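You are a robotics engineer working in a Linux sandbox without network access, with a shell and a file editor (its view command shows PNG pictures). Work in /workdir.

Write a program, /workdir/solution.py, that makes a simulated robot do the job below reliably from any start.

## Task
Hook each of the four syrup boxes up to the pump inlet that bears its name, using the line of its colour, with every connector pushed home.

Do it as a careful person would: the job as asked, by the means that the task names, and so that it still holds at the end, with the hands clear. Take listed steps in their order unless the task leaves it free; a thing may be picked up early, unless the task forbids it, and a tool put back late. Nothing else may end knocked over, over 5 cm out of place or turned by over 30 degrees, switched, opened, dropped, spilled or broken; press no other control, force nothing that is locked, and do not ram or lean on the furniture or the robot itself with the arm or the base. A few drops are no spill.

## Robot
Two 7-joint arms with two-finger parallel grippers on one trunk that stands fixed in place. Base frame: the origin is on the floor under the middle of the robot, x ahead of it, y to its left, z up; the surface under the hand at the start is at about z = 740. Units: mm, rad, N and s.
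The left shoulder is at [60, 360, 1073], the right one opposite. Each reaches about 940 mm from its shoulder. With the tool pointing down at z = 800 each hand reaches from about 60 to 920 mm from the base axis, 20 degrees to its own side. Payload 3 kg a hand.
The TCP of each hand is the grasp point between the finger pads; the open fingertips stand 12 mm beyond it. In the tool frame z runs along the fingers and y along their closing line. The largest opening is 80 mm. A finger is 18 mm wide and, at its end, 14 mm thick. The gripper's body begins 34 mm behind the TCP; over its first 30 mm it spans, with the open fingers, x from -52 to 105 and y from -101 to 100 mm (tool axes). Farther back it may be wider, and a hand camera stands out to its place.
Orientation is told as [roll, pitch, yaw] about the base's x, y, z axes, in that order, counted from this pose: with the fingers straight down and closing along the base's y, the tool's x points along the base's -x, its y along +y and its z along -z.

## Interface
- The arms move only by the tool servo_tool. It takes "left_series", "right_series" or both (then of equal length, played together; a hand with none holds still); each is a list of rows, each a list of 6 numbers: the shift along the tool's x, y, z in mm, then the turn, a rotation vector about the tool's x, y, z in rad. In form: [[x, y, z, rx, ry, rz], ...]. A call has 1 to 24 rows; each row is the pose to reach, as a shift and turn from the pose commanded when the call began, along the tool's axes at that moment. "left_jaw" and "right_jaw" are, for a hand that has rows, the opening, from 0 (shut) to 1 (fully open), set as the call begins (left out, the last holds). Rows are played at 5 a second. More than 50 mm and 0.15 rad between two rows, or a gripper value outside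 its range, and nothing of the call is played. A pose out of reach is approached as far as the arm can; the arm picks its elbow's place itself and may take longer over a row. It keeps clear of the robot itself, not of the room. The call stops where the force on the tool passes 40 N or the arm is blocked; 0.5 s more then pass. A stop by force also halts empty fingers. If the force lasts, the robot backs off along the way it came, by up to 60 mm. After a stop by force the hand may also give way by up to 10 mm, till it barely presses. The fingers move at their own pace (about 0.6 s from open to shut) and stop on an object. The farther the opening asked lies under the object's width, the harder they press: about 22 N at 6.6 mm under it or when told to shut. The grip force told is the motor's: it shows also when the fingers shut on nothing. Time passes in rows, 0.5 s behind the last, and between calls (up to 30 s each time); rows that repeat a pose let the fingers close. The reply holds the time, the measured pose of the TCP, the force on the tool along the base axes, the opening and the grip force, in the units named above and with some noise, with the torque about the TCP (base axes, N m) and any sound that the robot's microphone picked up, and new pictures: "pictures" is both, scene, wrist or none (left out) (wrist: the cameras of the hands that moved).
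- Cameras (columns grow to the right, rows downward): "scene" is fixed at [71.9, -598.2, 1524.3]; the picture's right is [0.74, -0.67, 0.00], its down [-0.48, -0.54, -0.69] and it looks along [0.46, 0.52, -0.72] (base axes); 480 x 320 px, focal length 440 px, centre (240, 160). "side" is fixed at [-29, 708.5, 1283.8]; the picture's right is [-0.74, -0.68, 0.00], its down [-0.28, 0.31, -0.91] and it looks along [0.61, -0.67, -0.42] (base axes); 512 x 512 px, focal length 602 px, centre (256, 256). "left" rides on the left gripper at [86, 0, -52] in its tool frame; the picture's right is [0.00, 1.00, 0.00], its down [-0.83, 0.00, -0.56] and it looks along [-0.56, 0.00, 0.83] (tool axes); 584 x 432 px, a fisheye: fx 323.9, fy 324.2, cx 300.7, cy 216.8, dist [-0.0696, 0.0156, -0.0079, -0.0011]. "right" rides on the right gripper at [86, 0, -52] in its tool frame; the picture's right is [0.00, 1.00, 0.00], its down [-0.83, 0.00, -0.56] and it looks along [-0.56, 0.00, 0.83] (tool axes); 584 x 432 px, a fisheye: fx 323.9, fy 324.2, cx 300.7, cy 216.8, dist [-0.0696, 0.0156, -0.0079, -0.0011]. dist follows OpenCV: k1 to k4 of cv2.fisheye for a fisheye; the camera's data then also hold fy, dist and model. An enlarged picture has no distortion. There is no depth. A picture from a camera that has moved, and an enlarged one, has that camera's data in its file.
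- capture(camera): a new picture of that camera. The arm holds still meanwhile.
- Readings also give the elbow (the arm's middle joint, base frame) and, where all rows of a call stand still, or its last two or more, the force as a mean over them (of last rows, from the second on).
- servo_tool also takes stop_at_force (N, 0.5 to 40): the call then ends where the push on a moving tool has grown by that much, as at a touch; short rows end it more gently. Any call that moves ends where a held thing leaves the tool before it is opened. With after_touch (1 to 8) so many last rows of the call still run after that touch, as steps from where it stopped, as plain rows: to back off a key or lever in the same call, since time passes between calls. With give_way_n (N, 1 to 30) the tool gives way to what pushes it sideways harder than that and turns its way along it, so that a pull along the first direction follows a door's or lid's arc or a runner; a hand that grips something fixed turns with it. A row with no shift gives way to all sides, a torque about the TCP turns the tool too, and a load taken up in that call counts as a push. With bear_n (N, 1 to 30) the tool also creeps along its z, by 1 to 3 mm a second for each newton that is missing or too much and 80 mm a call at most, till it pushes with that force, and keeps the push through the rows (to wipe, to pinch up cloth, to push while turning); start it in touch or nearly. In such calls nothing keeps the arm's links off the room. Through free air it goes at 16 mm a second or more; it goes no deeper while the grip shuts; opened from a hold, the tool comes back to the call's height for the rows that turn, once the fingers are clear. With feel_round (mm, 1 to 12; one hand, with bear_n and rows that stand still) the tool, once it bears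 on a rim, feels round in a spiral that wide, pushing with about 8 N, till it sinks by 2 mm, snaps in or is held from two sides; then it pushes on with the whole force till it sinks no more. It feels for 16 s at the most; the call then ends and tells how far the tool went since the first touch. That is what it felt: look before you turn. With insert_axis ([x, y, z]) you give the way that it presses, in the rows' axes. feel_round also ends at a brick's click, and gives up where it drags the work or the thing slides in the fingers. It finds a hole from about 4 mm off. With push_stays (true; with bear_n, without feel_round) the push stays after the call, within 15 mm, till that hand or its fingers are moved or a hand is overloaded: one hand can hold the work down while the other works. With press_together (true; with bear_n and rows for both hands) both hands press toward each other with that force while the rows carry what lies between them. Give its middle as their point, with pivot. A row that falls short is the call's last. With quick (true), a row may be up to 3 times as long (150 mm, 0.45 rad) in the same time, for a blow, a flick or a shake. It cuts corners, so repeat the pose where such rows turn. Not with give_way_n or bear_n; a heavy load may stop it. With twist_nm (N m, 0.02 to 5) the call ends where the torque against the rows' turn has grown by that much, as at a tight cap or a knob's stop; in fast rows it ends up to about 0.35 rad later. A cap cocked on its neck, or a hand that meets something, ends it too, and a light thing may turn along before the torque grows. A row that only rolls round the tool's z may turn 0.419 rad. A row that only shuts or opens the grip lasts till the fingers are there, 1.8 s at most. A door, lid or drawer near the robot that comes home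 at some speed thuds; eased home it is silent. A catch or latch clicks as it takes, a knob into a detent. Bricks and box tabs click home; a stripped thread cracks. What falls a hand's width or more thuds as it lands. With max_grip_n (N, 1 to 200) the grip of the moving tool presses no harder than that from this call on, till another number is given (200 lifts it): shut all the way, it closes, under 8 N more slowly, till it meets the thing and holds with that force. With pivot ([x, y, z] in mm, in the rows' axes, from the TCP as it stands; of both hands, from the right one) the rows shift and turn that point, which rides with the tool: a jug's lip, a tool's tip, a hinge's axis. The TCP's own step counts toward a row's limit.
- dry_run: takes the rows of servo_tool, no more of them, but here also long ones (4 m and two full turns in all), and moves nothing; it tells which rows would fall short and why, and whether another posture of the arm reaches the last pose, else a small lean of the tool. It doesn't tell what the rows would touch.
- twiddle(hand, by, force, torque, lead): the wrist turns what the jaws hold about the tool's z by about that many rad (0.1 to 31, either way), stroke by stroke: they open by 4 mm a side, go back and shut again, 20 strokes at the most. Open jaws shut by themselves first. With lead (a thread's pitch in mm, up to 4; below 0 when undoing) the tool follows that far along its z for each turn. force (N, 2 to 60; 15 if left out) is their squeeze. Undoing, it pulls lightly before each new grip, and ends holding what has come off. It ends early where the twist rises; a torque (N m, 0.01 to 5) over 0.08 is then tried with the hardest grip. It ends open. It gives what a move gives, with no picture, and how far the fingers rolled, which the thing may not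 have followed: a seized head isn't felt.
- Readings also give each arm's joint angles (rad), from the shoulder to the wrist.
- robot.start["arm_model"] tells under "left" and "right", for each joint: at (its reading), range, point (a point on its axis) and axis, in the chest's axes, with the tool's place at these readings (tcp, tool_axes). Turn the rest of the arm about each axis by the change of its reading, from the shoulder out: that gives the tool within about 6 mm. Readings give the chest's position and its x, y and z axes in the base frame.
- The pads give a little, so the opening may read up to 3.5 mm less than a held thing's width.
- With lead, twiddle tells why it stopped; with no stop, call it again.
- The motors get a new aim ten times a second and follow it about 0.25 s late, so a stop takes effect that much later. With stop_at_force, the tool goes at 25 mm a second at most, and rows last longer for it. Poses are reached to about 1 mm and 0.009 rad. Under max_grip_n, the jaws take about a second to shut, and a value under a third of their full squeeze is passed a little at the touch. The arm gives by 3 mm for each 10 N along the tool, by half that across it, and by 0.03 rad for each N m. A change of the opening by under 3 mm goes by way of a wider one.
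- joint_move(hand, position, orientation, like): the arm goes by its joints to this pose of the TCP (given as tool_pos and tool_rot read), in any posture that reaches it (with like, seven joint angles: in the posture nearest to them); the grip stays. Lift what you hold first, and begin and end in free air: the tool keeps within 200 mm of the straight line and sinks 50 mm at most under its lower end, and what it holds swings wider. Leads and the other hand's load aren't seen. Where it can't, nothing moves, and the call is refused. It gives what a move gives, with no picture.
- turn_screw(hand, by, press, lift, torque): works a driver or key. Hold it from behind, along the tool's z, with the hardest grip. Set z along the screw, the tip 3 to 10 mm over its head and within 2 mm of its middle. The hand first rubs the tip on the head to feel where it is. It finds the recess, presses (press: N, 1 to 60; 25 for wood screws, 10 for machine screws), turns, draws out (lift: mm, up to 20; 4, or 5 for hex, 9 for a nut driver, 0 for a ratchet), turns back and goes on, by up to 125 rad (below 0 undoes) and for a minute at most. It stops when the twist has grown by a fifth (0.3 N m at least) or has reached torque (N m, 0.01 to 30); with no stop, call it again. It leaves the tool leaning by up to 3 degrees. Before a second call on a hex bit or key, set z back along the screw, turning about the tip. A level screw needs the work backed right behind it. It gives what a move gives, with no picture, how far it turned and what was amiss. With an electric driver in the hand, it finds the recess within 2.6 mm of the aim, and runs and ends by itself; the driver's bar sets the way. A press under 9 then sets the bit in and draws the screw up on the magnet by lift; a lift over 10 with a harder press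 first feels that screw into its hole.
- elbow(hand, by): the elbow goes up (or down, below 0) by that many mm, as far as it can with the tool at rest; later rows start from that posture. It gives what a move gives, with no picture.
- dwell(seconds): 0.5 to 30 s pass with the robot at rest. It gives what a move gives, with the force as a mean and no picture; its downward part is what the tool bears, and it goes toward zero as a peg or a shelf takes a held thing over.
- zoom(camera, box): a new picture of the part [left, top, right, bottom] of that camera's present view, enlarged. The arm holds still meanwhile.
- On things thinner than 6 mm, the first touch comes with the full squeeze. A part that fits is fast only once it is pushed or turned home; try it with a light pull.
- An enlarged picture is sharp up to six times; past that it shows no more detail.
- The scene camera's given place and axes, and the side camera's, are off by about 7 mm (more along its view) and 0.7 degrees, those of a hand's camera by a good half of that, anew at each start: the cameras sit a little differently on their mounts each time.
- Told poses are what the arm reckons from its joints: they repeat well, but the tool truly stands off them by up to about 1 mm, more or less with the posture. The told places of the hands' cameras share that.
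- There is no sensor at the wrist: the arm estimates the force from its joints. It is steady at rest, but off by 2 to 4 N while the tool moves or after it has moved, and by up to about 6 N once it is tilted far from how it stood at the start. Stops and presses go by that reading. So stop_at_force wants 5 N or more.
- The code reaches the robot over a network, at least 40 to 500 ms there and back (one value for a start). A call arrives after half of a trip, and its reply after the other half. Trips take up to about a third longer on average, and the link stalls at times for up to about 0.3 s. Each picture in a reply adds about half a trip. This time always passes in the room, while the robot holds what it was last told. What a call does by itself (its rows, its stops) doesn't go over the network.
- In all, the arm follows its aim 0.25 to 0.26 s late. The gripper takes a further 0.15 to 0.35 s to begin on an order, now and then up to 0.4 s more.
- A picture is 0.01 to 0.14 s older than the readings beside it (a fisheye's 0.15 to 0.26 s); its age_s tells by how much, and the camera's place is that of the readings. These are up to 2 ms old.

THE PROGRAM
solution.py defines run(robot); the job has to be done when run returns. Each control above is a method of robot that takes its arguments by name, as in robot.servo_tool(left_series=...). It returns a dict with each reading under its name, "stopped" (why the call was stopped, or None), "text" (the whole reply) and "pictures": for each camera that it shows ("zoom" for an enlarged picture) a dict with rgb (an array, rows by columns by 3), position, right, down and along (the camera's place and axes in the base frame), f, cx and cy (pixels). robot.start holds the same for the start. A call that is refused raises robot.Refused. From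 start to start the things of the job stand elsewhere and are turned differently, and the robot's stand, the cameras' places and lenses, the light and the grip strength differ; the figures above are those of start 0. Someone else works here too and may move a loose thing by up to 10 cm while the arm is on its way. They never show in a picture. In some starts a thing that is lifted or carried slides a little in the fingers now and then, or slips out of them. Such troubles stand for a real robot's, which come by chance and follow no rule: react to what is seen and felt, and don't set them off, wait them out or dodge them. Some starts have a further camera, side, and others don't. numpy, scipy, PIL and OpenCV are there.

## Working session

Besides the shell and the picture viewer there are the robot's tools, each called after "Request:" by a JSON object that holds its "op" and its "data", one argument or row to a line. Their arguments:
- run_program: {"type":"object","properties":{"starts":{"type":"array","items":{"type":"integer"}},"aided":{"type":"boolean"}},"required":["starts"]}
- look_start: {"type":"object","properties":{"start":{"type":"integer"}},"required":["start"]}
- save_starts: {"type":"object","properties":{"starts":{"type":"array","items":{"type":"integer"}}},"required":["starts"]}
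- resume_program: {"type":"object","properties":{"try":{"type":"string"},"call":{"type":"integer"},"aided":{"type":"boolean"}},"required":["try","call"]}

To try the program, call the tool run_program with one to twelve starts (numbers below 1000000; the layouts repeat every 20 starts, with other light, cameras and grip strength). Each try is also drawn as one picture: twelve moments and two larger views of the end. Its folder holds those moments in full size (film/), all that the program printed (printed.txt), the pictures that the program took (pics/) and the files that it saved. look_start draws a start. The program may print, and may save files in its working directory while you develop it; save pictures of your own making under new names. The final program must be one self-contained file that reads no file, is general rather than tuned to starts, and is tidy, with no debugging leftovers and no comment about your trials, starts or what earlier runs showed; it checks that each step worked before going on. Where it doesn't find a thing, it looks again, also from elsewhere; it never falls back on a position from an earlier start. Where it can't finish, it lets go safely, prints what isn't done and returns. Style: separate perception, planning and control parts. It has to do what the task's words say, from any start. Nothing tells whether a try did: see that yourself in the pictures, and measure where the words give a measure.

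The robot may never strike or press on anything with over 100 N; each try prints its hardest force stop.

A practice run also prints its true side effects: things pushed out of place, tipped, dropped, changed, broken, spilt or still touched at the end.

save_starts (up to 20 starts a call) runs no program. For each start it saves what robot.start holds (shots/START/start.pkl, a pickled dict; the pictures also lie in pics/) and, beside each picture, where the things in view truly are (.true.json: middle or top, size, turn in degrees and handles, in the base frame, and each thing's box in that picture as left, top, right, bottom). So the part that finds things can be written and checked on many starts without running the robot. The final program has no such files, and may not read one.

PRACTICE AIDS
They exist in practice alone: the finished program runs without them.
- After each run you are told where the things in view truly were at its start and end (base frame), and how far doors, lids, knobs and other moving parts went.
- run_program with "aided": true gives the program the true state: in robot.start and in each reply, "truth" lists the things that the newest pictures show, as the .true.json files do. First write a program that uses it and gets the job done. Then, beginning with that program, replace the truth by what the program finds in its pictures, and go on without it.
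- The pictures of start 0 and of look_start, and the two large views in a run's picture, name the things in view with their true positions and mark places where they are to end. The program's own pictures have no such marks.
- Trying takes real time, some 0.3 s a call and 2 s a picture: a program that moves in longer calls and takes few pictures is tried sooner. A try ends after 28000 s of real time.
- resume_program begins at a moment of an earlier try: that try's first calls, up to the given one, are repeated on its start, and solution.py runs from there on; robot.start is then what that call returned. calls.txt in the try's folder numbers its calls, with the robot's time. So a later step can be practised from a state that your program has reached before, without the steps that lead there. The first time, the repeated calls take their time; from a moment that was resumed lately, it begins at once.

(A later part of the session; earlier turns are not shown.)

```bash
cd /workdir && cat dev/p4_lines.py
```

```text
# ---- Lines ---------------------------------------------------------------------------

LYING_Z = TABLE_Z + BODY_HALF[2]
LEAST_SCORE = 1.1


@dataclass(eq=False)
class Connector:
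    colour: str
    pose: Pose


def line_colours(rgb, white):
    """For each pixel the index of the line's colour that it shows, or -1."""
    hue, purity, depth = hue_purity_depth(rgb, white)
    warm = (hue > -45) & (hue < 100)
    kinds = {"green": (hue >= 100) & (purity > 0.3), "brown": warm & (purity > 0.16) & (purity <= 0.62),
             "red": (hue > -45) & (hue < 30) & (purity > 0.62), "orange": warm & (hue >= 30) & (purity > 0.62)}
    return np.select([kinds[colour] & (depth > 0.25) for colour in COLOURS], range(len(COLOURS)), -1)


class TopView:
    """The table as a picture shows it, laid out at one pixel a millimetre."""

    def __init__(self, view, xs, ys, blocks):
        self.view = view
        self.points = grid_of(xs, ys, LYING_Z)[:, :, 0]
        self.origin = self.points[0, 0, :2]
        pixels = view.project(self.points)
        hidden = np.zeros(pixels.shape[:2], np.uint8)
        for block in blocks:
            shadow = self.cells(view.at_height(corners_of(block, 3.0), LYING_Z))
            cv2.fillConvexPoly(hidden, cv2.convexHull(shadow[:, ::-1].astype(np.int32)), 1)
        seen = view.shows(pixels) & view.past_hand(self.points) & (hidden == 0)
        rgb = cv2.GaussianBlur(view.sample(pixels), (0, 0), 0.7)
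        coarse = np.where(seen[..., None], rgb, view.white)[::4, ::4].astype(np.uint8)
        ground = cv2.resize(cv2.medianBlur(coarse, 17), rgb.shape[1::-1])
        self.colours = np.where(seen, line_colours(rgb, ground), -1)

    def cells(self, points):
        return np.rint(points[..., :2] - self.origin).astype(int)

    def read(self, image, points):
        cells = np.clip(self.cells(points), 0, np.array(image.shape) - 1)
        return image[cells[..., 0], cells[..., 1]]

    def tube_points(self, colour):
        mask = (self.colours == COLOURS.index(colour)).astype(np.uint8)
        return self.points[cv2.morphologyEx(mask, cv2.MORPH_OPEN, np.ones((4, 4))) > 0]

    def connectors(self, colour):
        """Rough poses of what looks like a connector of this colour, each with a score."""
        mask = (self.colours == COLOURS.index(colour)).astype(np.uint8)
        glare = binary_fill_holes(mask) & (cv2.morphologyEx(mask, cv2.MORPH_CLOSE, np.ones((17, 17))) > 0)
        mask = (glare | (mask > 0)).astype(np.float32)
        filled = cv2.GaussianBlur(mask, (0, 0), 7.0)
        peaks = np.argwhere((filled == cv2.dilate(filled, np.ones((31, 31)))) & (filled > 0.55))
        body = grid_of(np.arange(-14.0, 15, 4), np.arange(-9.0, 10, 3), 0.0)
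        flanks = grid_of(np.arange(-12.0, 13, 4), [-18.0, 18.0], 0.0)
        tail = grid_of(np.arange(-46.0, -32, 2), [-1.0, 1.0], 0.0)
        collar = grid_of([-26.0, -24.0], [-2.0, 2.0], 0.0)
        found = []
        for peak in peaks[np.argsort(-filled[tuple(peaks.T)])[:8]]:
            poses = [level_pose(self.points[tuple(peak)], yaw) for yaw in np.radians(np.arange(0, 360, 3))]
            shares = [[self.read(mask, pose.to_world(part)).mean() for part in (body, flanks, tail, collar)]
                      for pose in poses]
            scores = np.array(shares) @ [1.5, -1.0, 1.0, -0.5]
            scores = (2 * scores + np.roll(scores, 1) + np.roll(scores, -1)) / 4
            found.append((scores.max(), Connector(colour, poses[int(np.argmax(scores))])))
        return found


def outline_of(view, pose):
    """Points of the body's sharp core whose rounding makes its outline, and their outward ways in the picture."""
    core = np.array(list(product((-1, 1), repeat=3))) * (BODY_HALF - BODY_ROUNDING)
    pixels = view.project(pose.to_world(core))
    hull = cv2.convexHull(pixels.astype(np.float32), returnPoints=False)[:, 0]
    edges = pixels[np.roll(hull, -1)] - pixels[hull]
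    outward = unit(edges[:, ::-1] * [1, -1])
    outward *= np.sign(np.sum(outward * (pixels[hull] - pixels.mean(0))))
    scale = view.mm_per_pixel(pose.p)
    points, normals = [], []
    for i, j, edge, normal, before in zip(hull, np.roll(hull, -1), edges, outward, np.roll(outward, 1, 0)):
        corner = np.linspace(0.0, 1.0, 2 + int(np.linalg.norm(normal - before) * BODY_ROUNDING))[1:-1]
        side = np.linspace(0.0, 1.0, 2 + int(np.linalg.norm(edge) * scale / 1.2))
        points += [core[i]] * len(corner) + [core[i] + share * (core[j] - core[i]) for share in side]
        normals += [unit(before + share * (normal - before)) for share in corner] + [normal] * len(side)
    points, normals = np.array(points), np.array(normals)
    rim = outline_pixels(view, pose, points, normals)
    keep = view.shows(rim, 6)
    for start, end, radius in ((BODY_HALF[0], SPIGOT_END, SPIGOT_RADIUS), (-BODY_HALF[0], COLLAR_END - 12, COLLAR_RADIUS)):
        axis = view.project(pose.to_world(np.outer(np.linspace(start, end, 12), [1, 0, 0])))
        keep &= np.linalg.norm(rim[:, None] - axis, axis=-1).min(1) * scale > radius + 1.0
    return points[keep], normals[keep]


def outline_pixels(view, pose, points, normals):
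    world = pose.to_world(points)
    return view.project(world) + normals * BODY_ROUNDING * view.focal[0] / view.camera.to_local(world)[:, 2:]


def body_pixels(view, pose):
    return view.sample(view.project(pose.to_world(grid_of(np.arange(-13.0, 14, 2), np.arange(-9.0, 10, 2), 4.0)))).reshape(-1, 3)


def outline_edges(view, pose, reach):
    """Where the body's colour ends near the outline that `pose` gives it, and how many points were tried."""
    points, normals = outline_of(view, pose)
    rim = outline_pixels(view, pose, points, normals)
    offsets = np.linspace(-reach, reach, 25) / view.mm_per_pixel(pose.p)
    if len(points) < 20:
        return points[:0], normals[:0], rim[:0], 20
    inside = chroma(body_pixels(view, pose), view.white)
    own = unit(np.linalg.norm(inside, axis=1) @ inside + 1e-9)
    colours = chroma(view.sample(rim[:, None] + offsets[:, None] * normals[:, None], view.smoothed), view.white)
    alike = colours @ own
    unlike = np.linalg.norm(colours - alike[..., None] * own, axis=-1)
    place, height = step_along(-np.clip((alike - 2.0 * np.maximum(unlike - 0.15, 0)) / 0.22, 0, 1), offsets)
    good = height > 0.3
    return points[good], normals[good], (rim + place[:, None] * normals)[good], len(points)


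def fit_body(views, guess, sigma):
    """The pose of a connector's body from its outline in enlarged pictures, and the share of that which fits.

    `sigma` tells how far the height, the pitch and the roll may be from those of the guess. The first
    of two pictures may be off sideways by a little.
    """
    def posed(x, view=None):
        return tilted_pose(x[:3] + np.r_[x[6:], 0.0] * (view is views[0] and len(views) > 1), *x[3:6])

    def misfit(x):
        parts = [np.sum((outline_pixels(view, posed(x, view), points, normals) - edge) * normals, 1)
                 * view.mm_per_pixel(x[:3]) / 0.3 for view, (points, normals, edge, _) in zip(views, matches)]
        return np.concatenate(parts + [(x - start) / np.r_[20.0, 20.0, sigma[0], 0.5, sigma[1:], 0.25, 0.25]])

    x = start = np.r_[guess.p, guess.yaw, guess.pitch, np.arctan2(guess.R[2, 1], guess.R[2, 2]), 0.0, 0.0]
    for reach in (6.0, 4.0, 2.5, 1.5):
        matches = [outline_edges(view, posed(x, view), reach) for view in views]
        x = least_squares(misfit, x, loss="cauchy", f_scale=reach, x_scale=[1, 1, 1, 0.05, 0.05, 0.05, 1, 1], max_nfev=15).x
    return posed(x), np.sum(np.abs(misfit(x)[:-len(x)]) < 2.0) / sum(match[-1] for match in matches)


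def resting_height(pose):
    """The height at which a body so turned touches the table."""
    return TABLE_Z + BODY_ROUNDING + np.abs(pose.R[2]) @ (BODY_HALF - BODY_ROUNDING)


def shows_colour(view, pose, colour):
    return np.mean(line_colours(body_pixels(view, pose), view.white) == COLOURS.index(colour)) > 0.3


def find_again(view, connector, blocks):
    """The connector in a picture from nearly above it, or None where it isn't about where it was."""
    xs, ys = (centre + np.arange(-80.0, 81.0) for centre in connector.pose.p[:2])
    found = [(score, guess) for score, guess in TopView(view, xs, ys, blocks).connectors(connector.colour)
             if score > LEAST_SCORE and apart(guess.pose, connector.pose) < 25.0]
    if not found:
        return None
    guess = max(found, key=lambda entry: entry[0])[1]
    pose, support = fit_body([view], guess.pose, (0.02, 0.001, 0.3))
    return Connector(guess.colour, level_pose(pose.p, pose.yaw)) if support > 0.4 else None


def exact_pose(above, close, rough):
    """How a connector lies, from a picture from above and a slanting one; it may be propped up on a tube."""
    pose, support = fit_body([above, close], rough, (0.7, 0.005, 0.02))
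    if support > 0.5 and pose.p[2] < LYING_Z + 2.0:
        pose, support = level_pose([*pose.p[:2], LYING_Z], pose.yaw), support + 0.1
    for rise, roll in product((2.0, 7.0, 13.0, 21.0), (0.0, 0.5, -0.5)) if support < 0.9 else ():
        guess = tilted_pose(above.at_height(rough.p, LYING_Z + rise), rough.yaw, 0.0, roll)
        other, share = fit_body([above, close], guess, (5.0, 0.1, 0.4))
        if share > support and other.p[2] > resting_height(other) - 1.5:
            pose, support = other, share
    return at_height(pose, max(pose.p[2], resting_height(pose))) if support > 0.45 else rough


def gap_to_seat(view, port, port_pose, roll):
    """How far a port's connector stands out from its seat in a picture from above, or None without one."""
    fits = [fit_body([view], seat(port_pose, roll).along(-out), (0.3, 0.02, 0.3)) for out in (0.0, 5.0, 10.0)]
    pose, support = max(fits, key=lambda fit: fit[1])
    off = seat(port_pose).to_local(pose.p)
    return -off[0] if support > 0.4 and abs(off[1]) < 6.0 and shows_colour(view, pose, port.colour) else None


def tube_heights(view, points, seats):
    """Puts points of a tube where they are on their lines of sight: it hangs from its plugged ends."""
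    levels = np.arange(PORT_Z, TABLE_Z + TUBE_RADIUS, -4.2)
    placed = view.at_height(points, levels[-1])
    collars = np.reshape([pose.along(COLLAR_END).p[:2] for pose in seats], (-1, 1, 2))
    for z in levels[-2::-1]:
        trial = view.at_height(points, z)
        distance = np.linalg.norm(trial[:, :2] - collars, axis=-1).min(0, initial=np.inf)
        raised = hanging_height(distance) >= z - 2.1
        placed[raised] = trial[raised]
    return placed


def hanging_height(distance):
    """Height of a tube at this distance from its plugged end."""
    share = np.clip(distance / 150.0, 0.0, 1.0)
    return PORT_Z - (PORT_Z - TABLE_Z - TUBE_RADIUS) * share * share * (3 - 2 * share)


@dataclass
class Scene:
    ports: dict
    plugged: set
    loose: list
    tubes: dict
    area: np.ndarray
```

```bash
cd /workdir && cat dev/p5_plan.py
```

```text
# ======================================================================================
# Planning
# ======================================================================================

CLEAR_Z = TABLE_Z + BOX_HEIGHT + 55.0
LEANS = np.radians([23.0, 19.0, 27.0, 15.0, 31.0])
ROLLS = np.radians(np.arange(-40.0, 41.0, 5.0))
NUDGE_LEAN = np.radians(42.0)
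COLLAR_OPENING, PINCH_OPENING, TUBE_OPENING = 22.0, 45.0, 24.0
BACK = np.array([-1.0, 0.0, 0.0])
MOST_MOVES = 5


def balls(low, high, radius, step):
    """Balls (x, y, z, radius) that line a rounded box."""
    low, high = np.add(low, radius), np.subtract(high, radius)
    points = grid_of(*(np.linspace(a, b, 2 + int((b - a) / step)) for a, b in zip(low, high))).reshape(-1, 3)
    points = points[(np.isclose(points, low) | np.isclose(points, high)).any(1)]
    return np.c_[points, np.full(len(points), radius)]


HAND_SHAPE = np.vstack([
    balls((-19, -101, -100), (19, 101, -34), 10, 12),
    balls((-52, -17, -80), (-15, 17, -44), 4, 10),
    balls((70, -14, -80), (92, 14, -49), 3, 8),
    balls((19, -14, -95), (108, 14, -67), 4, 15),
    balls((-52, -52, -290), (52, 52, -100), 40, 30)])
FINGER_SHAPE = np.vstack([balls((-9, 0, -12), (9, 14, 12), 1.5, 6), balls((-10, 4, -34), (10, 30, -12), 4, 10)])
CONNECTOR_SHAPE = np.vstack([balls(-BODY_HALF, BODY_HALF, 4, 8), balls((COLLAR_END, -6, -6), (SPIGOT_END, 6, 6), 5.5, 6)])


def hand_shape(opening, grasp=None):
    """The hand as balls in the tool's frame; with a grasp, also the connector that it holds."""
    finger = FINGER_SHAPE + [0.0, opening / 2, 0.0, 0.0]
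    held = [np.c_[grasp.to_local(CONNECTOR_SHAPE[:, :3]), CONNECTOR_SHAPE[:, 3]]] if grasp else []
    return np.vstack([HAND_SHAPE, finger, finger * [1, -1, 1, 1]] + held)


def fingertip_reach(lean):
    return 9.0 * np.cos(lean) + 12.0 * np.sin(lean)


def lean_of(tool):
    return float(np.arccos(np.clip(-tool.R[2, 2], -1.0, 1.0)))


def facing(tool):
    """The heading in which a hand's camera looks."""
    return wrap(tool.yaw - np.pi)


def collar_grasp(lean):
    """The tool in the connector's frame with the fingers on the collar, right behind the body."""
    depth = 12.0 * np.cos(lean) + 9.0 * np.sin(lean)
    return Pose(np.array([-BODY_HALF[0] - fingertip_reach(lean), 0.0, depth + 2.0 - BODY_HALF[2]]), tool_axes(0.0, lean))


def pinch_grasp(yaw, lean):
    """The tool in the connector's frame with the fingertips on the body's two ends."""
    axes = tool_axes(yaw, lean)
    return Pose(-17.5 * axes[:, 2], axes)


def above_table(tool, shape, gap=1.5):
    """The pose, raised if need be so that the shape keeps off the table."""
    lowest = np.min(tool.to_world(shape[:, :3])[:, 2] - shape[:, 3])
    return tool.shifted(max(TABLE_Z + gap - lowest, 0.0) * UP)


def as_taken(pose, lean):
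    """The frame in which to take a connector by its collar: unrolled, and pitched as far as the hand can follow."""
    pitch = np.clip(pose.pitch, LEANS.min() - lean - 0.15, LEANS.max() - lean + 0.02)
    return tilted_pose(pose.along(-BODY_HALF[0]).p, pose.yaw, pitch).along(BODY_HALF[0])


def steps_along(start, path, step, turn_step):
    poses = []
    for a, b in zip([start] + path, path):
        count = np.ceil(max(np.linalg.norm(b.p - a.p) / step, np.linalg.norm(turn_of(a.R.T @ b.R)) / turn_step, 1e-3))
        poses += [a.towards(b, (k + 1) / count) for k in range(int(count))]
    return poses


class Obstacles:
    """Things on the table as maps of the distance to them, one map for each height."""

    ORIGIN, SIZE, CELL = np.array([50.0, -800.0]), (600, 1067), 1.5

    def __init__(self, outlines=(), points=np.zeros((0, 3))):
        masks = {}
        for outline in outlines:
            mask = masks.setdefault(4 * np.ceil(outline[:, 2].max() / 4), np.ones(self.SIZE, np.uint8))
            cv2.fillConvexPoly(mask, cv2.convexHull(np.stack(self.cells(outline)[::-1], -1).astype(np.int32)), 0)
        tops = TABLE_Z + 8 * np.ceil((points[:, 2] + TUBE_RADIUS - TABLE_Z) / 8)
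        for top in np.unique(tops):
            masks.setdefault(top, np.ones(self.SIZE, np.uint8))[self.cells(points[tops == top])] = 0
        self.layers = [(top, self.CELL * cv2.distanceTransform(mask, cv2.DIST_L2, 5)) for top, mask in masks.items()]

    def cells(self, points):
        cells = np.clip(np.rint((points[..., :2] - self.ORIGIN) / self.CELL).astype(int), 0, np.array(self.SIZE) - 1)
        return cells[..., 0], cells[..., 1]

    def clearance(self, poses, shape):
        """For each pose the gap between the shape there and the nearest thing."""
        points = np.array([pose.to_world(shape[:, :3]) for pose in poses], np.float32).reshape(len(poses), len(shape), 3)
        cells = self.cells(points)
        gaps = np.full(points.shape[:2], 500.0, np.float32)
        for top, distance in self.layers:
            gaps = np.minimum(gaps, np.hypot(distance[cells], np.maximum(points[..., 2] - top, 0)))
        return (gaps - shape[:, 3]).min(1)


def connector_outlines(pose):
    parts = ((-BODY_HALF, BODY_HALF), ((COLLAR_END, -6, -6), (SPIGOT_END, 6, 6)))
    return [pose.to_world(list(product(*zip(low, high)))) for low, high in parts]


def solids(scene, without=None):
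    """Boxes, pump and connectors."""
    poses = [c.pose for c in scene.loose if c is not without] + [seat(scene.ports[port]) for port in scene.plugged]
    return Obstacles([corners_of(block) for block in blocks_of(scene.ports)] + sum(map(connector_outlines, poses), []))


def other_tubes(scene, connector):
    return Obstacles(points=np.vstack([points for colour, points in scene.tubes.items() if colour != connector.colour]))


def carry_route(obstacles, start, goal, shape, heights):
    """Way points by which to carry something: up, round the boxes on their near side, and down."""
    for z, back in product(list(heights) + [CLEAR_Z], (0.0, 30.0, 60.0, 100.0, 150.0)):
        first, last = at_height(start, z), at_height(goal, z)
        path = [first, first.shifted(back * BACK), last.shifted(back * BACK), last] if back else [first, last]
        gaps = obstacles.clearance([first] + steps_along(first, path[1:], 10.0, 0.08), shape)
        if gaps.min() >= min(14.0, gaps[0] - 1.0, gaps[-1] - 1.0):
            break
    return path + [goal]


def viewing_pose(home, grasp):
    """Where the hand stops on its way in, to look at the port."""
    return home.along(-62.0).shifted(55.0 * home.R[:, 2]) @ grasp


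def nudging_pose(port_pose):
    """The shut fingertips on a box's face, above its port."""
    return port_pose @ Pose(np.array([-fingertip_reach(NUDGE_LEAN), 0.0, 32.0]), tool_axes(0.0, NUDGE_LEAN))


@dataclass
class Plug:
    """Take a connector by its collar and push it into a port."""
    port: Port
    connector: Connector
    grasp: Pose
    roll: float

    def way(self, scene):
        pick, home = self.connector.pose @ self.grasp, seat(scene.ports[self.port], self.roll)
        view_from = viewing_pose(home, self.grasp)
        return [pick, at_height(pick, view_from.p[2]), view_from, home @ self.grasp]


@dataclass
class Shift:
    """Lay a connector where the hand can get at its collar."""
    port: Port
    connector: Connector
    grasp: Pose
    goal: Pose

    def way(self, _scene):
        return [self.connector.pose @ self.grasp, self.goal @ self.grasp]


@dataclass
class Drag:
    """Draw a connector out of a corner by its tube."""
    port: Port
    connector: Connector
    pick: Pose
    goal: Pose

    def way(self, _scene):
        return [self.pick, self.goal]


@dataclass
class Nudge:
    """Push back a box that stands in the hand's way to a port."""
    port: Port
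    connector: Connector
    box: Port
    distance: float

    def way(self, scene):
        return [nudging_pose(scene.ports[self.box].along(depth)) for depth in (-15.0, self.distance)]


def ends_and_ports(scene):
    """Each loose connector with the port that it goes to; of two, the left one goes to the left port."""
    pairs = []
    for colour in COLOURS:
        ends = sorted((c for c in scene.loose if c.colour == colour), key=lambda c: c.pose.p[1])
        ports = sorted((p for p in PORTS if p.colour == colour and p not in scene.plugged), key=lambda p: scene.ports[p].p[1])
        if len(ends) == 1 and len(ports) == 2:
            ports = [ports[int(ends[0].pose.yaw > 0)]]
        pairs += zip(ends, ports)
    return pairs


Entry = namedtuple("Entry", "cost lean roll poses")


def entries(obstacles, port_pose, margin=4.0):
    """For each lean that allows it, the best roll with which the hand can push a connector home."""
    found = []
    for lean in LEANS:
        ways = [[seat(port_pose, roll).along(depth) @ collar_grasp(lean) for depth in (1.5, -20.0)] for roll in ROLLS]
        room = obstacles.clearance(sum(ways, []), HAND_SHAPE).reshape(-1, 2).min(1)
        costs = np.degrees(np.abs(ROLLS) + 0.8 * abs(lean - LEANS[0])) + 2.5 * np.maximum(11.0 - room, 0)
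        best = int(np.argmin(np.where(room >= margin, costs, np.inf)))
        if room[best] >= margin:
            found.append(Entry(costs[best], lean, ROLLS[best], ways[best]))
    return sorted(found, key=lambda entry: entry.cost)


def nudges_for(scene, connector, port):
    """The shortest pushes of one box that let the hand at a port."""
    nudges = []
    for box in (box for box in PORTS if box.kind == "box" and box != port):
        if apart(scene.ports[box], scene.ports[port]) < 280.0:
            for distance in (8.0, 16.0, 24.0, 32.0, 40.0):
                moved = replace(scene, ports={**scene.ports, box: scene.ports[box].along(distance)}, loose=[])
                if entries(solids(moved), scene.ports[port], 7.0):
                    nudges.append(Nudge(port, connector, box, distance))
                    break
    return sorted(nudges, key=lambda nudge: nudge.distance)


def in_the_way(port_pose, entry, places):
    """Whether connectors at these places lie under the hand at a port, or where the tube will come down."""
    local = port_pose.to_local(places)
    in_lane = (local[:, 0] > -290.0) & (np.abs(local[:, 1]) < 50.0 - 0.08 * local[:, 0])
    hand = np.vstack([np.c_[pose.to_world(HAND_SHAPE[:, :3]), HAND_SHAPE[:, 3]] for pose in entry.poses])
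    low = hand[hand[:, 2] - hand[:, 3] < LYING_Z + BODY_HALF[2] + 6.0]
    return in_lane | (np.linalg.norm(places[:, None, :2] - low[:, :2], axis=-1) < low[:, 3] + 36.0).any(1)


def plugs_for(scene, connector, port, tube_gap):
    hard, soft = solids(scene, connector), other_tubes(scene, connector)
    shape = hand_shape(COLLAR_OPENING)
    for entry in entries(hard, scene.ports[port]):
        grasp = collar_grasp(entry.lean)
        poses = [connector.pose.along(back) @ grasp for back in (0.0, -5.0)]
        if hard.clearance(poses, shape).min() >= 4.0 and soft.clearance(poses, shape).min() >= tube_gap:
            yield Plug(port, connector, grasp, entry.roll)


def shifts_for(scene, connector, port, lean, lanes):
    """Ways to lay the connector where it can be taken by its collar, out of the way of the given entries."""
    hard, soft = solids(scene, connector), other_tubes(scene, connector)
    here, shape = connector.pose, hand_shape(PINCH_OPENING)
    options = list(product((-np.pi / 2, np.pi / 2), np.radians([0, -10, 10, -20, 20]), np.radians([10, 20, 28, 33])))
    grasps = [pinch_grasp(side + skew, tilt) for side, skew, tilt in options]
    poses = [here @ grasp for grasp in grasps]
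    room = hard.clearance(poses, shape)
    costs = (np.degrees([abs(skew) + 0.2 * tilt + 0.3 * abs(wrap(here.yaw + side)) for side, skew, tilt in options])
             + 3.0 * np.maximum(12.0 - room, 0) + 3.0 * np.maximum(2.0 - soft.clearance(poses, shape), 0))
    usable = [k for k in np.argsort(costs) if room[k] >= 3.0][:3]
    goals = resting_places(scene, connector, collar_grasp(lean), lanes) if usable else []
    for k in usable:
        held = pinch_grasp(options[k][0], options[k][2])
        free = hard.clearance([goal @ held for goal in goals], shape) >= 5.0
        if free.any():
            yield Shift(port, connector, grasps[k], goals[int(np.argmax(free))])


def drags_for(scene, connector, port):
    """Places where the connector's tube lies free, the best first, each with a pull away from the boxes."""
    hard, soft = solids(scene), other_tubes(scene, connector)
    shape, tube = hand_shape(TUBE_OPENING), scene.tubes[connector.colour]
    tail = connector.pose.along(COLLAR_END - 30.0).p
    ranked = []
    for point in tube[::25]:
        near = tube[np.linalg.norm(tube - point, axis=1) < 16.0, :2]
        distance = np.linalg.norm(point - tail)
        if len(near) < 100 or distance > 200.0 or point[2] > LYING_Z:
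            continue
        spread, ways = np.linalg.eigh(np.cov(near.T))
        way = ways[:, 1] * np.sign(ways[0, 1] + 1e-9)
        pick = Pose(np.r_[near.mean(0), TABLE_Z + 13.5], tool_axes(np.arctan2(way[1], way[0]), 0.0))
        pull = 90.0 * unit(unit((pick.p - connector.pose.p) * [1, 1, 0]) + 1.2 * BACK)
        goal = Pose(np.r_[np.clip((pick.p + pull)[:2], *scene.area), pick.p[2] + 3.0], pick.R)
        room = hard.clearance([pick, goal], shape).min()
        if spread[1] > 6.0 * spread[0] and room >= 6.0 and apart(pick, goal) > 30.0:
            crowded = np.maximum(4.0 - soft.clearance([pick], shape)[0], 0)
            ranked.append((distance + 4.0 * max(20.0 - room, 0) + 20.0 * crowded, Drag(port, connector, pick, goal)))
    return [drag for _, drag in sorted(ranked, key=lambda entry: entry[0])[:9:3]]


def resting_places(scene, connector, grasp, lanes):
    """Poses on the table near a connector, the best first, at which the hand has room for the grasp."""
    hard, soft = solids(scene, connector), other_tubes(scene, connector)
    here, shape = connector.pose, hand_shape(COLLAR_OPENING)
    offsets = np.arange(-196.0, 197.0, 14.0)
    places = grid_of(here.p[0] + offsets, here.p[1] + offsets, LYING_Z).reshape(-1, 3)
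    places = places[((places[:, :2] > scene.area[0]) & (places[:, :2] < scene.area[1])).all(1)]
    ends = [(seat(scene.ports[p]).p, 0.8 * LINE_LENGTH) for p in scene.plugged if p.colour == connector.colour]
    ends += [(c.pose.p, LINE_LENGTH + 20.0) for c in scene.loose if c.colour == connector.colour and c is not connector]
    for end, length in ends:
        places = places[np.linalg.norm(places - end, axis=1) < max(length, np.linalg.norm(here.p - end))]
    local = here.to_local(places)
    distances = np.linalg.norm(local, axis=1)
    common = distances + 0.7 * np.maximum(-local[:, 0], 0)
    for port, entry in lanes.items():
        common += 250.0 * in_the_way(scene.ports[port], entry, places)
    ranked = []
    for swing in np.radians([0.0, -20.0, 20.0]) + np.clip(np.clip(here.yaw, -1.9, 1.9) - here.yaw, -1.0, 1.0):
        goals = [level_pose(place, here.yaw + swing) for place in places]
        tools = [goal @ grasp for goal in goals]
        room = np.minimum(hard.clearance(tools, shape), hard.clearance(goals, CONNECTOR_SHAPE))
        costs = (common + 1.2 * abs(np.degrees(swing)) + 5.0 * np.maximum(22.0 - room, 0)
                 + 8.0 * np.maximum(12.0 - soft.clearance(tools, shape), 0)
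                 + 8.0 * np.maximum(6.0 - soft.clearance(goals, CONNECTOR_SHAPE), 0))
        ranked += [(cost, goal) for cost, goal, fits in zip(costs, goals, (room >= 8.0) & (distances > 15.0)) if fits]
    return [goal for _, goal in sorted(ranked, key=lambda entry: entry[0])[:60]]


class Planner:
    """Proposes what to do next, and remembers what has failed.

    The pump's ends go before the boxes' ends, as hardly a connector lies where their tubes come
    down. Ports at which the hand has to roll go before their neighbours. A connector is shifted only
    where it can't be taken as it lies, or where it is in the way.
    """

    def __init__(self):
        self.failed, self.moves = [], Counter()

    def note(self, action, worked):
        self.moves[action.port] += not isinstance(action, Plug)
        if not worked:
            self.failed.append(action)

    def failures(self, kind, connector):
        """How often an action of this kind has failed on the connector as it lies now."""
        return sum(isinstance(action, kind) and action.connector.colour == connector.colour
                   and apart(action.connector.pose, connector.pose) < 12.0 for action in self.failed)

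    def actions(self, scene):
        fixed = solids(replace(scene, loose=[]))
        ends, best = {}, {}
        for connector, port in ends_and_ports(scene):
            options = entries(fixed, scene.ports[port])
            if options:
                ends[port], best[port] = connector, options[0]
            elif self.moves[port] < MOST_MOVES:
                yield from nudges_for(scene, connector, port)
        rank = {port: (port.kind == "box", -round(abs(np.degrees(best[port].roll)) / 20)) for port in ends}
        for failures, level in product(((0, 1), (2, 3)), sorted(set(rank.values()))):
            for count in failures:
                yield from self.stage_actions(scene, ends, best, rank, level, count)

    def stage_actions(self, scene, ends, best, rank, level, count):
        """Actions for the ports of one rank, of the kinds that have failed `count` times."""
        def due(kind, port):
            return self.failures(kind, ends[port]) == count and (kind is Plug or self.moves[port] < MOST_MOVES)

        hindering = {port: [other for other in ends if other != port
                            and in_the_way(scene.ports[port], best[port], ends[other].pose.p[None])[0]]
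                     for port in ends if rank[port] == level}
        stage = sorted(hindering, key=lambda port: (len(hindering[port]), -ends[port].pose.p[0]))
        for port in stage:
            if due(Plug, port) and not hindering[port]:
                yield from plugs_for(scene, ends[port], port, 1.0)
        for port in stage:
            for moved in (moved for moved in hindering[port] or [port] if due(Shift, moved)):
                lanes = {other: best[other] for other in ends if other != moved and (other == port or rank[other] < rank[moved])}
                yield from shifts_for(scene, ends[moved], moved, best[moved].lean, lanes)
        for tube_gap, port in product((1.0, -np.inf), stage):
            if due(Plug, port):
                yield from plugs_for(scene, ends[port], port, tube_gap)
        for port in stage:
            for moved in (moved for moved in [port] + hindering[port] if due(Drag, moved)):
                yield from drags_for(scene, ends[moved], moved)
```

```bash
cd /workdir && cat dev/p6_control.py
```

```text
# ======================================================================================
# Control
# ======================================================================================

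MOST_ACTIONS = 40


class Setback(Exception):
    """A step didn't work; the job looks again and plans anew."""


class Hand:
    """One arm with its gripper and its camera."""

    ELBOW_UP = [0.0, -0.55, 0.0, 2.4, 0.0, 1.35, 0.0]

    def __init__(self, robot, name, readings):
        self.robot, self.name, self.readings = robot, name, readings
        self.first_picture, self.first_pose = robot.start["pictures"][name], self.pose
        self.mount, self.white = np.zeros(6), None
        self.sounds = ""

    @property
    def pose(self):
        turned = Rotation.from_euler("xyz", self.readings[f"{self.name}_tool_rot"]).as_matrix()
        return Pose(np.array(self.readings[f"{self.name}_tool_pos"], float), turned @ TOOL_DOWN)

    @property
    def width(self):
        return self.readings[f"{self.name}_grip_width"]

    def is_at(self, pose, distance, angle):
        off = pose.inverse() @ self.pose
        return np.linalg.norm(off.p) < distance and np.linalg.norm(turn_of(off.R)) < angle

    def rows_to(self, poses):
        base = self.pose.inverse()
        return [np.r_[step.p, turn_of(step.R)].tolist() for step in (base @ pose for pose in poses)]

    def play(self, rows, opening=None, **options):
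        if opening is not None:
            options[f"{self.name}_jaw"] = opening / 80.0
        reply = self.robot.servo_tool(**{f"{self.name}_series": rows}, **options)
        self.readings.update(reply)
        self.sounds += f" {reply.get('heard') or ''}"
        return reply

    def reaches(self, path):
        return "fall short" not in self.robot.dry_run(**{f"{self.name}_series": self.rows_to(path)})["text"]

    def follow(self, path, step=40.0, guard=None, opening=None, rest=0):
        """Goes along a path; a touch of `guard` newtons, or not getting there, is a setback."""
        poses = steps_along(self.pose, path, step, 0.11)
        options = {"stop_at_force": guard} if guard else {}
        while poses:
            rows, reached, poses = self.rows_to(poses[:20]), poses[:20][-1], poses[20:]
            reply = self.play(rows + ([] if poses else rows[-1:] * rest), opening, **options)
            if reply["stopped"]:
                raise Setback(f"the {self.name} hand was {reply['stopped'].split(';')[0]}")
            if not self.is_at(reached, 15.0, 0.1):
                raise Setback(f"the {self.name} hand fell short")
            poses = steps_along(self.pose, poses[:1], 1.2 * step, 0.14) + poses[1:]

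    def settle(self, pose, guard=12.0):
        """Goes to a pose close by and takes out what it is off by."""
        for _ in range(3):
            self.follow([pose], step=8.0, guard=guard)
            if self.is_at(pose, 0.8, 0.01):
                break

    def creep(self, shift, step, limit=None):
        """Moves by a small shift, slowly, till the push grows by `limit`."""
        count = int(np.clip(np.ceil(np.linalg.norm(shift) / step), 1, 24))
        rows = [np.r_[self.pose.R.T @ shift * (k + 1) / count, 0, 0, 0].tolist() for k in range(count)]
        self.play(rows, **({"stop_at_force": limit} if limit else {}))

    def feel_in(self, axis):
        """Presses what it holds along an axis, and feels round for the hole if it meets a rim."""
        self.play([[0.0] * 6] * 3, bear_n=13.0, feel_round=8.0, insert_axis=(self.pose.R.T @ axis).tolist())

    def grip(self, opening):
        self.play([[0.0] * 6] * 3, opening)
        return self.width

    def rise(self, z=CLEAR_Z):
        """Goes straight up, as far as it can."""
        for _ in range(3):
            if self.pose.p[2] < z - 15.0:
                with suppress(Setback):
                    self.follow([at_height(self.pose, z)])

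    def look(self):
        return View(self.robot.capture(camera=self.name)["pictures"][self.name], self.pose, self.mount, self.white)

    def look_closely(self, point, radius):
        lens = View(self.first_picture, self.first_pose, self.mount)
        spot = self.first_pose.to_world(self.pose.to_local(point))
        size = np.array(lens.rgb.shape[1::-1])
        half = np.clip(radius / lens.mm_per_pixel(spot), 45.0, 140.0)
        centre = np.clip(lens.project(spot), half, size - half)
        box = [int(edge) for edge in np.r_[centre - half, centre + half]]
        return View(self.robot.zoom(camera=self.name, box=box)["pictures"]["zoom"], self.pose, self.mount, self.white)

    def go_looking(self, pose):
        """Goes, open, toward a pose above everything on the table; a picture is of use from wherever it gets to."""
        with suppress(Setback):
            self.follow([pose], opening=80.0, rest=3)

    def go_elbow_up(self, pose):
        """Goes to a pose high above the table, in the posture that leaves its joints the most play."""
        if not self.is_at(pose, 5.0, 0.03):
            self.rise(CLEAR_Z + 75.0)
            with suppress(self.robot.Refused):
                turned = Rotation.from_matrix(pose.R @ TOOL_DOWN).as_euler("xyz")
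                self.readings.update(self.robot.joint_move(hand=self.name, position=pose.p.tolist(),
                                                           orientation=turned.tolist(), like=self.ELBOW_UP))
            self.go_looking(pose)


def camera_at(place, yaw, lean):
    """The pose of the tool that puts its camera at a place."""
    axes = tool_axes(yaw, lean)
    return Pose(np.asarray(place, float) - axes @ CAMERA_IN_TOOL, axes)


class Observer:
    """Keeps up with what is where, from the hands' cameras."""

    SURVEY = [((330, 290, 1190), 0, -8), ((300, 400, 1030), -45, 12), ((270, 150, 1000), 0, 22), ((300, 0, 1030), 45, 12)]
    FURTHER = [((330, 480, 1020), 10, 18), ((250, 330, 1010), 0, 22), ((400, 280, 1030), 35, 12), ((380, 20, 1020), 0, 15)]
    LOOKOUTS = [(-275, 300, 1190), (-130, 200, 1190), (-200, 430, 1190), (-40, 320, 1170)]

    def __init__(self, hands):
        self.hands = hands
        self.ports, self.plugged, self.area = {}, {}, None
        self.confirmed, self.doubted = [], []

    def tour(self, hand, stops):
        sightings = []
        for place, yaw, lean in stops:
            side = SIDE[hand.name]
            hand.go_looking(camera_at(np.multiply(place, [1, side, 1]), side * np.radians(yaw), np.radians(lean)))
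            view = hand.look()
            if hand.white is None:
                table = view.project(grid_of(np.arange(350.0, 470, 5), np.arange(-250.0, 250, 5) + view.camera.p[1], TABLE_Z))
                hand.white = view.white = np.median(view.sample(table).reshape(-1, 3), 0)
            sightings += sight_ports(view)
        self.stand_by(hand)
        return sightings

    @staticmethod
    def stand_by(hand):
        hand.go_elbow_up(camera_at([400.0, 380.0 * SIDE[hand.name], 1190.0], 0.0, 0.0))

    def survey(self):
        """Finds the ports, and from them how each camera sits on its hand."""
        sightings = []
        self.stand_by(self.hands[1])
        for hand in self.hands:
            seen = self.tour(hand, self.SURVEY)
            hand.mount = fit_mount(seen)
            sightings += [remounted(sighting, hand.mount) for sighting in seen]
        for stop, hand in product(self.FURTHER, self.hands):
            if min(len(agreeing(sightings, port)) for port in PORTS) < 2:
                sightings += self.tour(hand, [stop])
        groups = {port: agreeing(sightings, port) for port in PORTS}
        self.ports = {port: median_pose([s.pose for s in group]) for port, group in groups.items() if group}

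    @property
    def pump(self):
        return blocks_of(self.ports)[-1].face.p

    def park(self, hand, lookout=LOOKOUTS[0]):
        place = np.multiply(lookout, [1, SIDE[hand.name], 1]) + self.pump * [1, 1, 0]
        hand.go_elbow_up(camera_at(place, 0.0, np.radians(-8.0)))

    def nearest_hand(self, point):
        return self.hands[int(point[1] < self.pump[1])]

    def check_boxes(self, views):
        """Finds anew each box whose ring is no longer where it was."""
        for port in (port for port in PORTS if port.kind == "box"):
            hand = self.nearest_hand(self.ports[port].p)
            ring = fit_ring(views[hand], self.ports[port])
            if not (ring and ring.support > 0.4 and apart(ring.pose, self.ports[port]) < 5.0):
                self.find_box(hand, port)
                self.park(hand)

    def find_box(self, hand, port):
        old = self.ports[port]
        for swing in np.radians([0.0, 25.0, -25.0]):
            yaw = 0.5 * old.yaw + swing
            hand.go_looking(camera_at(at_height(old, 1020.0).p - 280.0 * heading(yaw), yaw, np.radians(14.0)))
            view = hand.look()
            rings = [fit_ring(view, old)] + find_rings(view, old.p)
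            rings = [ring for ring in rings if ring and ring.support > 0.5 and ring.port(hand.white) == port]
            if rings:
                self.ports[port] = max(rings, key=lambda ring: ring.support).pose
                break

    def loose_ends(self, colour, tops):
        """The connectors of a colour that aren't plugged in: the best of what looks like one."""
        seats = [seat(self.ports[port]) for port in self.plugged if port.colour == colour]
        found = []
        for hand, top in tops.items():
            for score, guess in top.connectors(colour):
                seated = any(np.linalg.norm(top.view.at_height(pose.p, LYING_Z) - guess.pose.p) < 22.0 for pose in seats)
                if (guess.pose.p[1] - self.pump[1]) * SIDE[hand.name] > -10.0 and not seated:
                    known = [c for c in self.confirmed if c.colour == colour and apart(c.pose, guess.pose) < 6.0]
                    doubts = sum(c.colour == colour and apart(c.pose, guess.pose) < 12.0 for c in self.doubted)
                    found.append((score + 0.5 * bool(known) - 0.4 * doubts, known[-1] if known else guess))
        ends = []
        for score, guess in sorted(found, key=lambda entry: -entry[0]):
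            if score > LEAST_SCORE and len(ends) < 2 - len(seats) and all(apart(end.pose, guess.pose) > 20.0 for end in ends):
                ends.append(guess)
        return ends

    def tube(self, colour, tops):
        seats = [seat(self.ports[port]) for port in self.plugged if port.colour == colour]
        parts = []
        for hand, top in tops.items():
            points = top.tube_points(colour)
            parts.append(tube_heights(top.view, points[(points[:, 1] - self.pump[1]) * SIDE[hand.name] > -10.0], seats))
        return np.vstack(parts)

    def scene(self, lookout):
        """What lies where now; each hand looks at its own half of the table."""
        for hand in self.hands:
            self.park(hand, lookout)
        views = {hand: hand.look() for hand in self.hands}
        self.check_boxes(views)
        xs, ys = self.pump[0] + np.arange(-380.0, 100.0), self.pump[1] + np.arange(-370.0, 370.0)
        tops = {hand: TopView(view, xs, ys + 300.0 * SIDE[hand.name], blocks_of(self.ports)) for hand, view in views.items()}
        loose = [end for colour in COLOURS for end in self.loose_ends(colour, tops)]
        if self.area is None:
            places = np.array([c.pose.p[:2] for c in loose] + [pose.p[:2] for pose in self.ports.values()])
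            self.area = np.array([places.min(0) - [0.0, 60.0], places.max(0) + [0.0, 60.0]])
        return Scene(dict(self.ports), set(self.plugged), loose, {colour: self.tube(colour, tops) for colour in COLOURS}, self.area)

    def confirm(self, hand, connector, yaw):
        """Looks at a connector from right above; gives the picture and the connector as that shows it."""
        hand.go_looking(camera_at(at_height(connector.pose, 1040.0).p - 50.0 * heading(yaw), yaw, 0.0))
        view = hand.look_closely(connector.pose.p, 75.0)
        found = find_again(view, connector, blocks_of(self.ports))
        self.confirmed = [c for c in self.confirmed if apart(c.pose, connector.pose) > 15.0]
        if not found:
            self.doubted.append(connector)
            raise Setback(f"the {connector.colour} connector is not where it was")
        if apart(found.pose, connector.pose) > 8.0 or abs(wrap(found.pose.yaw - connector.pose.yaw)) > 0.3:
            self.confirmed.append(found)
            raise Setback(f"the {connector.colour} connector lies otherwise than it seemed to")
        return view, found

    def gap(self, hand, port, roll):
        """How far a port's connector stands out from its seat, or None where it has none."""
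        face = self.ports[port]
        for aside in (0.0, 70.0):
            place = at_height(face.along(-25.0), 1100.0).shifted(aside * np.sign(self.pump[1] - face.p[1]) * face.R[:, 1]).p
            hand.go_looking(camera_at(place, 0.5 * face.yaw, np.radians(-8.0)))
            gap = gap_to_seat(hand.look_closely(seat(face).p, 50.0), port, face, roll)
            if gap is not None:
                return gap
        return None


class Job:
    """Looks, picks the best action that a hand can reach, does it, and so on till all is plugged."""

    def __init__(self, robot):
        readings = dict(robot.start)
        self.hands = [Hand(robot, name, readings) for name in HANDS]
        self.observer, self.planner = Observer(self.hands), Planner()

    def run(self):
        self.observer.survey()
        if len(self.observer.ports) == len(PORTS):
            for _ in range(MOST_ACTIONS):
                if self.finished() or not self.act():
                    break
        for hand in self.hands:
            self.observer.stand_by(hand)
        for port in PORTS:
            if port not in self.observer.plugged:
                print(f"Not done: the {SYRUPS[port.colour]} line is not in its {port.kind} port.")

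    def finished(self):
        """Once all is plugged, looks whether every connector still sits home."""
        if len(self.observer.plugged) < len(PORTS):
            return False
        for hand in self.hands:
            self.observer.park(hand)
        for hand in self.hands:
            for port in sorted(PORTS, key=lambda port: self.observer.ports[port].p[1]):
                if self.observer.nearest_hand(self.observer.ports[port].p) is hand:
                    self.check_seated(hand, port)
            self.observer.park(hand)
        return len(self.observer.plugged) == len(PORTS)

    def act(self):
        """Does one action; looks from further places if it finds none. False if there is none at all."""
        for lookout in Observer.LOOKOUTS:
            scene = self.observer.scene(lookout)
            hand, action = self.choose(scene)
            if action:
                try:
                    {Plug: self.plug, Shift: self.shift, Drag: self.drag, Nudge: self.nudge}[type(action)](hand, scene, action)
                    self.planner.note(action, worked=True)
                except Setback as setback:
                    print(f"Trying again: {setback}.")
                    self.planner.note(action, worked=False)
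                hand.rise()
                return True
        return False

    def choose(self, scene):
        for action in self.planner.actions(scene):
            path = action.way(scene)
            path = [at_height(path[0], CLEAR_Z)] + path + [at_height(path[-1], CLEAR_Z)]
            first = self.observer.nearest_hand(path[0].p)
            for hand in sorted(self.hands, key=lambda hand: hand is not first):
                if hand.reaches(path):
                    return hand, action
        return None, None

    def hover(self, hand, scene, action, opening):
        """Brings the hand over a connector and finds exactly how that lies."""
        above, rough = self.observer.confirm(hand, action.connector, facing(action.connector.pose @ action.grasp))
        pick = rough.pose @ action.grasp
        if solids(scene, action.connector).clearance([pick], hand_shape(opening))[0] < 0.0:
            self.observer.confirmed.append(rough)
            raise Setback(f"the hand has no room at the {rough.colour} connector")
        hand.follow([at_height(pick, CLEAR_Z)])
        hand.follow([pick.shifted(80.0 * UP)], guard=15.0, rest=3)
        return exact_pose(above, hand.look_closely(rough.pose.p, 42.0), rough.pose)

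    @staticmethod
    def lay_down(hand, obstacles, goal, shape):
        """Carries what the hand holds to a pose on the table, or failing that lowers it where it is."""
        heights = goal.p[2] + np.array([32.0, 55.0, 80.0])
        heights = np.maximum(heights, min(hand.pose.p[2], heights[-1]))
        try:
            hand.follow(carry_route(obstacles, hand.pose, goal.shifted(10.0 * UP), shape, heights), guard=15.0)
        finally:
            if hand.width > 3.0:
                hand.creep((goal.p[2] + 0.5 - hand.pose.p[2]) * UP, 1.5, 7.0)

    def shift(self, hand, scene, action):
        grasp, lying = action.grasp, self.hover(hand, scene, action, PINCH_OPENING)
        pick = tilted_pose(lying.p, lying.yaw, np.clip(lying.pitch, -0.2, 0.2)) @ grasp
        hand.follow([pick.shifted(20.0 * UP)], guard=12.0, opening=PINCH_OPENING)
        hand.settle(pick.shifted(9.0 * UP))
        hand.creep(-9.0 * UP, 1.5, 7.0)
        try:
            if not 27.0 < hand.grip(0.0) < 34.0:
                raise Setback(f"the fingers missed the {action.connector.colour} connector")
            held = pinch_grasp(np.sign(facing(grasp)) * np.pi / 2, lean_of(grasp))
            self.lay_down(hand, solids(scene, action.connector), action.goal @ held, hand_shape(32.0, held))
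        finally:
            hand.grip(PINCH_OPENING)

    def drag(self, hand, scene, action):
        hand.follow([at_height(action.pick, CLEAR_Z)], opening=TUBE_OPENING)
        hand.follow([action.pick.shifted(30.0 * UP)], guard=15.0)
        hand.settle(action.pick.shifted(12.0 * UP))
        hand.creep(-12.0 * UP, 1.5, 7.0)
        try:
            if not 2.0 < hand.grip(0.0) < 9.0:
                raise Setback(f"the fingers missed the {action.connector.colour} tube")
            self.lay_down(hand, solids(scene), action.goal, hand_shape(8.0))
        finally:
            hand.grip(TUBE_OPENING)

    def nudge(self, hand, scene, action):
        start, end = action.way(scene)
        hand.follow([at_height(start, CLEAR_Z)], opening=0.0)
        hand.follow([start], guard=15.0)
        hand.creep(end.p - start.p + 4.0 * unit(end.p - start.p), 2.0, 34.0)
        hand.follow([start])
        hand.rise()
        self.observer.find_box(hand, action.box)

    def plug(self, hand, scene, action):
        grasp = self.take_by_collar(hand, scene, action)
        try:
            self.carry_to_port(hand, scene, action, grasp)
            self.push_home(hand, seat(self.observer.ports[action.port], action.roll), grasp)
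        except Setback:
            if hand.width > 3.0:
                goals = resting_places(scene, action.connector, grasp, {}) or [action.connector.pose]
                with suppress(Setback):
                    self.lay_down(hand, solids(scene, action.connector), goals[0] @ grasp, hand_shape(12.0, grasp))
            raise
        finally:
            self.release_collar(hand, grasp)
        self.observer.plugged[action.port] = action.roll
        self.check_seated(hand, action.port)

    def take_by_collar(self, hand, scene, action):
        """Shuts the fingers on the collar, up against the body; gives the tool's pose in the connector's frame."""
        lying = as_taken(self.hover(hand, scene, action, COLLAR_OPENING), lean_of(action.grasp))
        behind = above_table(lying.along(-5.0) @ action.grasp, hand_shape(COLLAR_OPENING))
        hand.follow([behind.shifted(30.0 * UP)], guard=12.0, opening=COLLAR_OPENING)
        hand.settle(behind.shifted(22.0 * UP))
        hand.settle(behind, guard=8.0)
        hand.grip(15.0)
        hand.creep(6.5 * heading(lying.yaw), 1.5, 8.0)
        if not 7.5 < hand.grip(0.0) < 11.5:
            self.release_collar(hand, action.grasp)
            raise Setback(f"the fingers missed the {action.connector.colour} connector's collar")
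        return Pose(np.r_[action.grasp.p[:2], lying.to_local(hand.pose.p)[2]], action.grasp.R)

    @staticmethod
    def release_collar(hand, grasp):
        hand.grip(COLLAR_OPENING)
        held = hand.pose @ grasp.inverse()
        with suppress(Setback):
            hand.follow([held.along(-3.0) @ grasp, held.along(-5.0).shifted(30.0 * held.R[:, 2]) @ grasp], step=8.0, guard=15.0)
        hand.rise()

    def carry_to_port(self, hand, scene, action, grasp):
        """Brings the connector before its port, and takes the port's place from close by."""
        face = scene.ports[action.port]
        view_from = viewing_pose(seat(face, action.roll), grasp)
        route = carry_route(solids(scene, action.connector), hand.pose, view_from, hand_shape(12.0, grasp), view_from.p[2:])
        hand.follow(route, guard=15.0, rest=3)
        if hand.width < 7.5:
            raise Setback(f"the {action.connector.colour} connector slipped")
        ring = fit_ring(hand.look_closely(face.p, 45.0), face, yaw_sigma=0.005)
        if not ring or apart(ring.pose, face) > 8.0:
            raise Setback("the port is not where it was")
        self.observer.ports[action.port] = ring.pose

    @staticmethod
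    def push_home(hand, seated, grasp):
        """Feels the spigot into the port and pushes till it clicks; draws it out again if it doesn't."""
        axis, home = seated.R[:, 0], seated @ grasp
        spigot = SPIGOT_END - BODY_HALF[0]
        hand.follow([home.shifted(-(spigot + 12.0) * axis)], guard=12.0)
        hand.settle(home.shifted(-(spigot + 4.0) * axis))
        hand.sounds = ""
        hand.feel_in(axis)
        for limit in (12.0, 14.0, 16.0):
            missing = (home.p - hand.pose.p) @ axis
            if "snap" not in hand.sounds and missing < spigot - 6.0:
                hand.creep((max(missing, 0.0) + 3.5) * axis, 0.6, limit)
        if "snap" not in hand.sounds:
            hand.creep(((home.p - hand.pose.p) @ axis - spigot - 12.0) * axis, 2.0)
            raise Setback("the connector didn't click home")

    def check_seated(self, hand, port):
        """Looks at a plugged port from above, and presses its connector home again if that stands out."""
        roll = self.observer.plugged[port]
        gap = self.observer.gap(hand, port, roll)
        if gap is None:
            print(f"Trying again: the {port.colour} connector is not in its {port.kind} port.")
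            del self.observer.plugged[port]


def run(robot):
    Job(robot).run()
```

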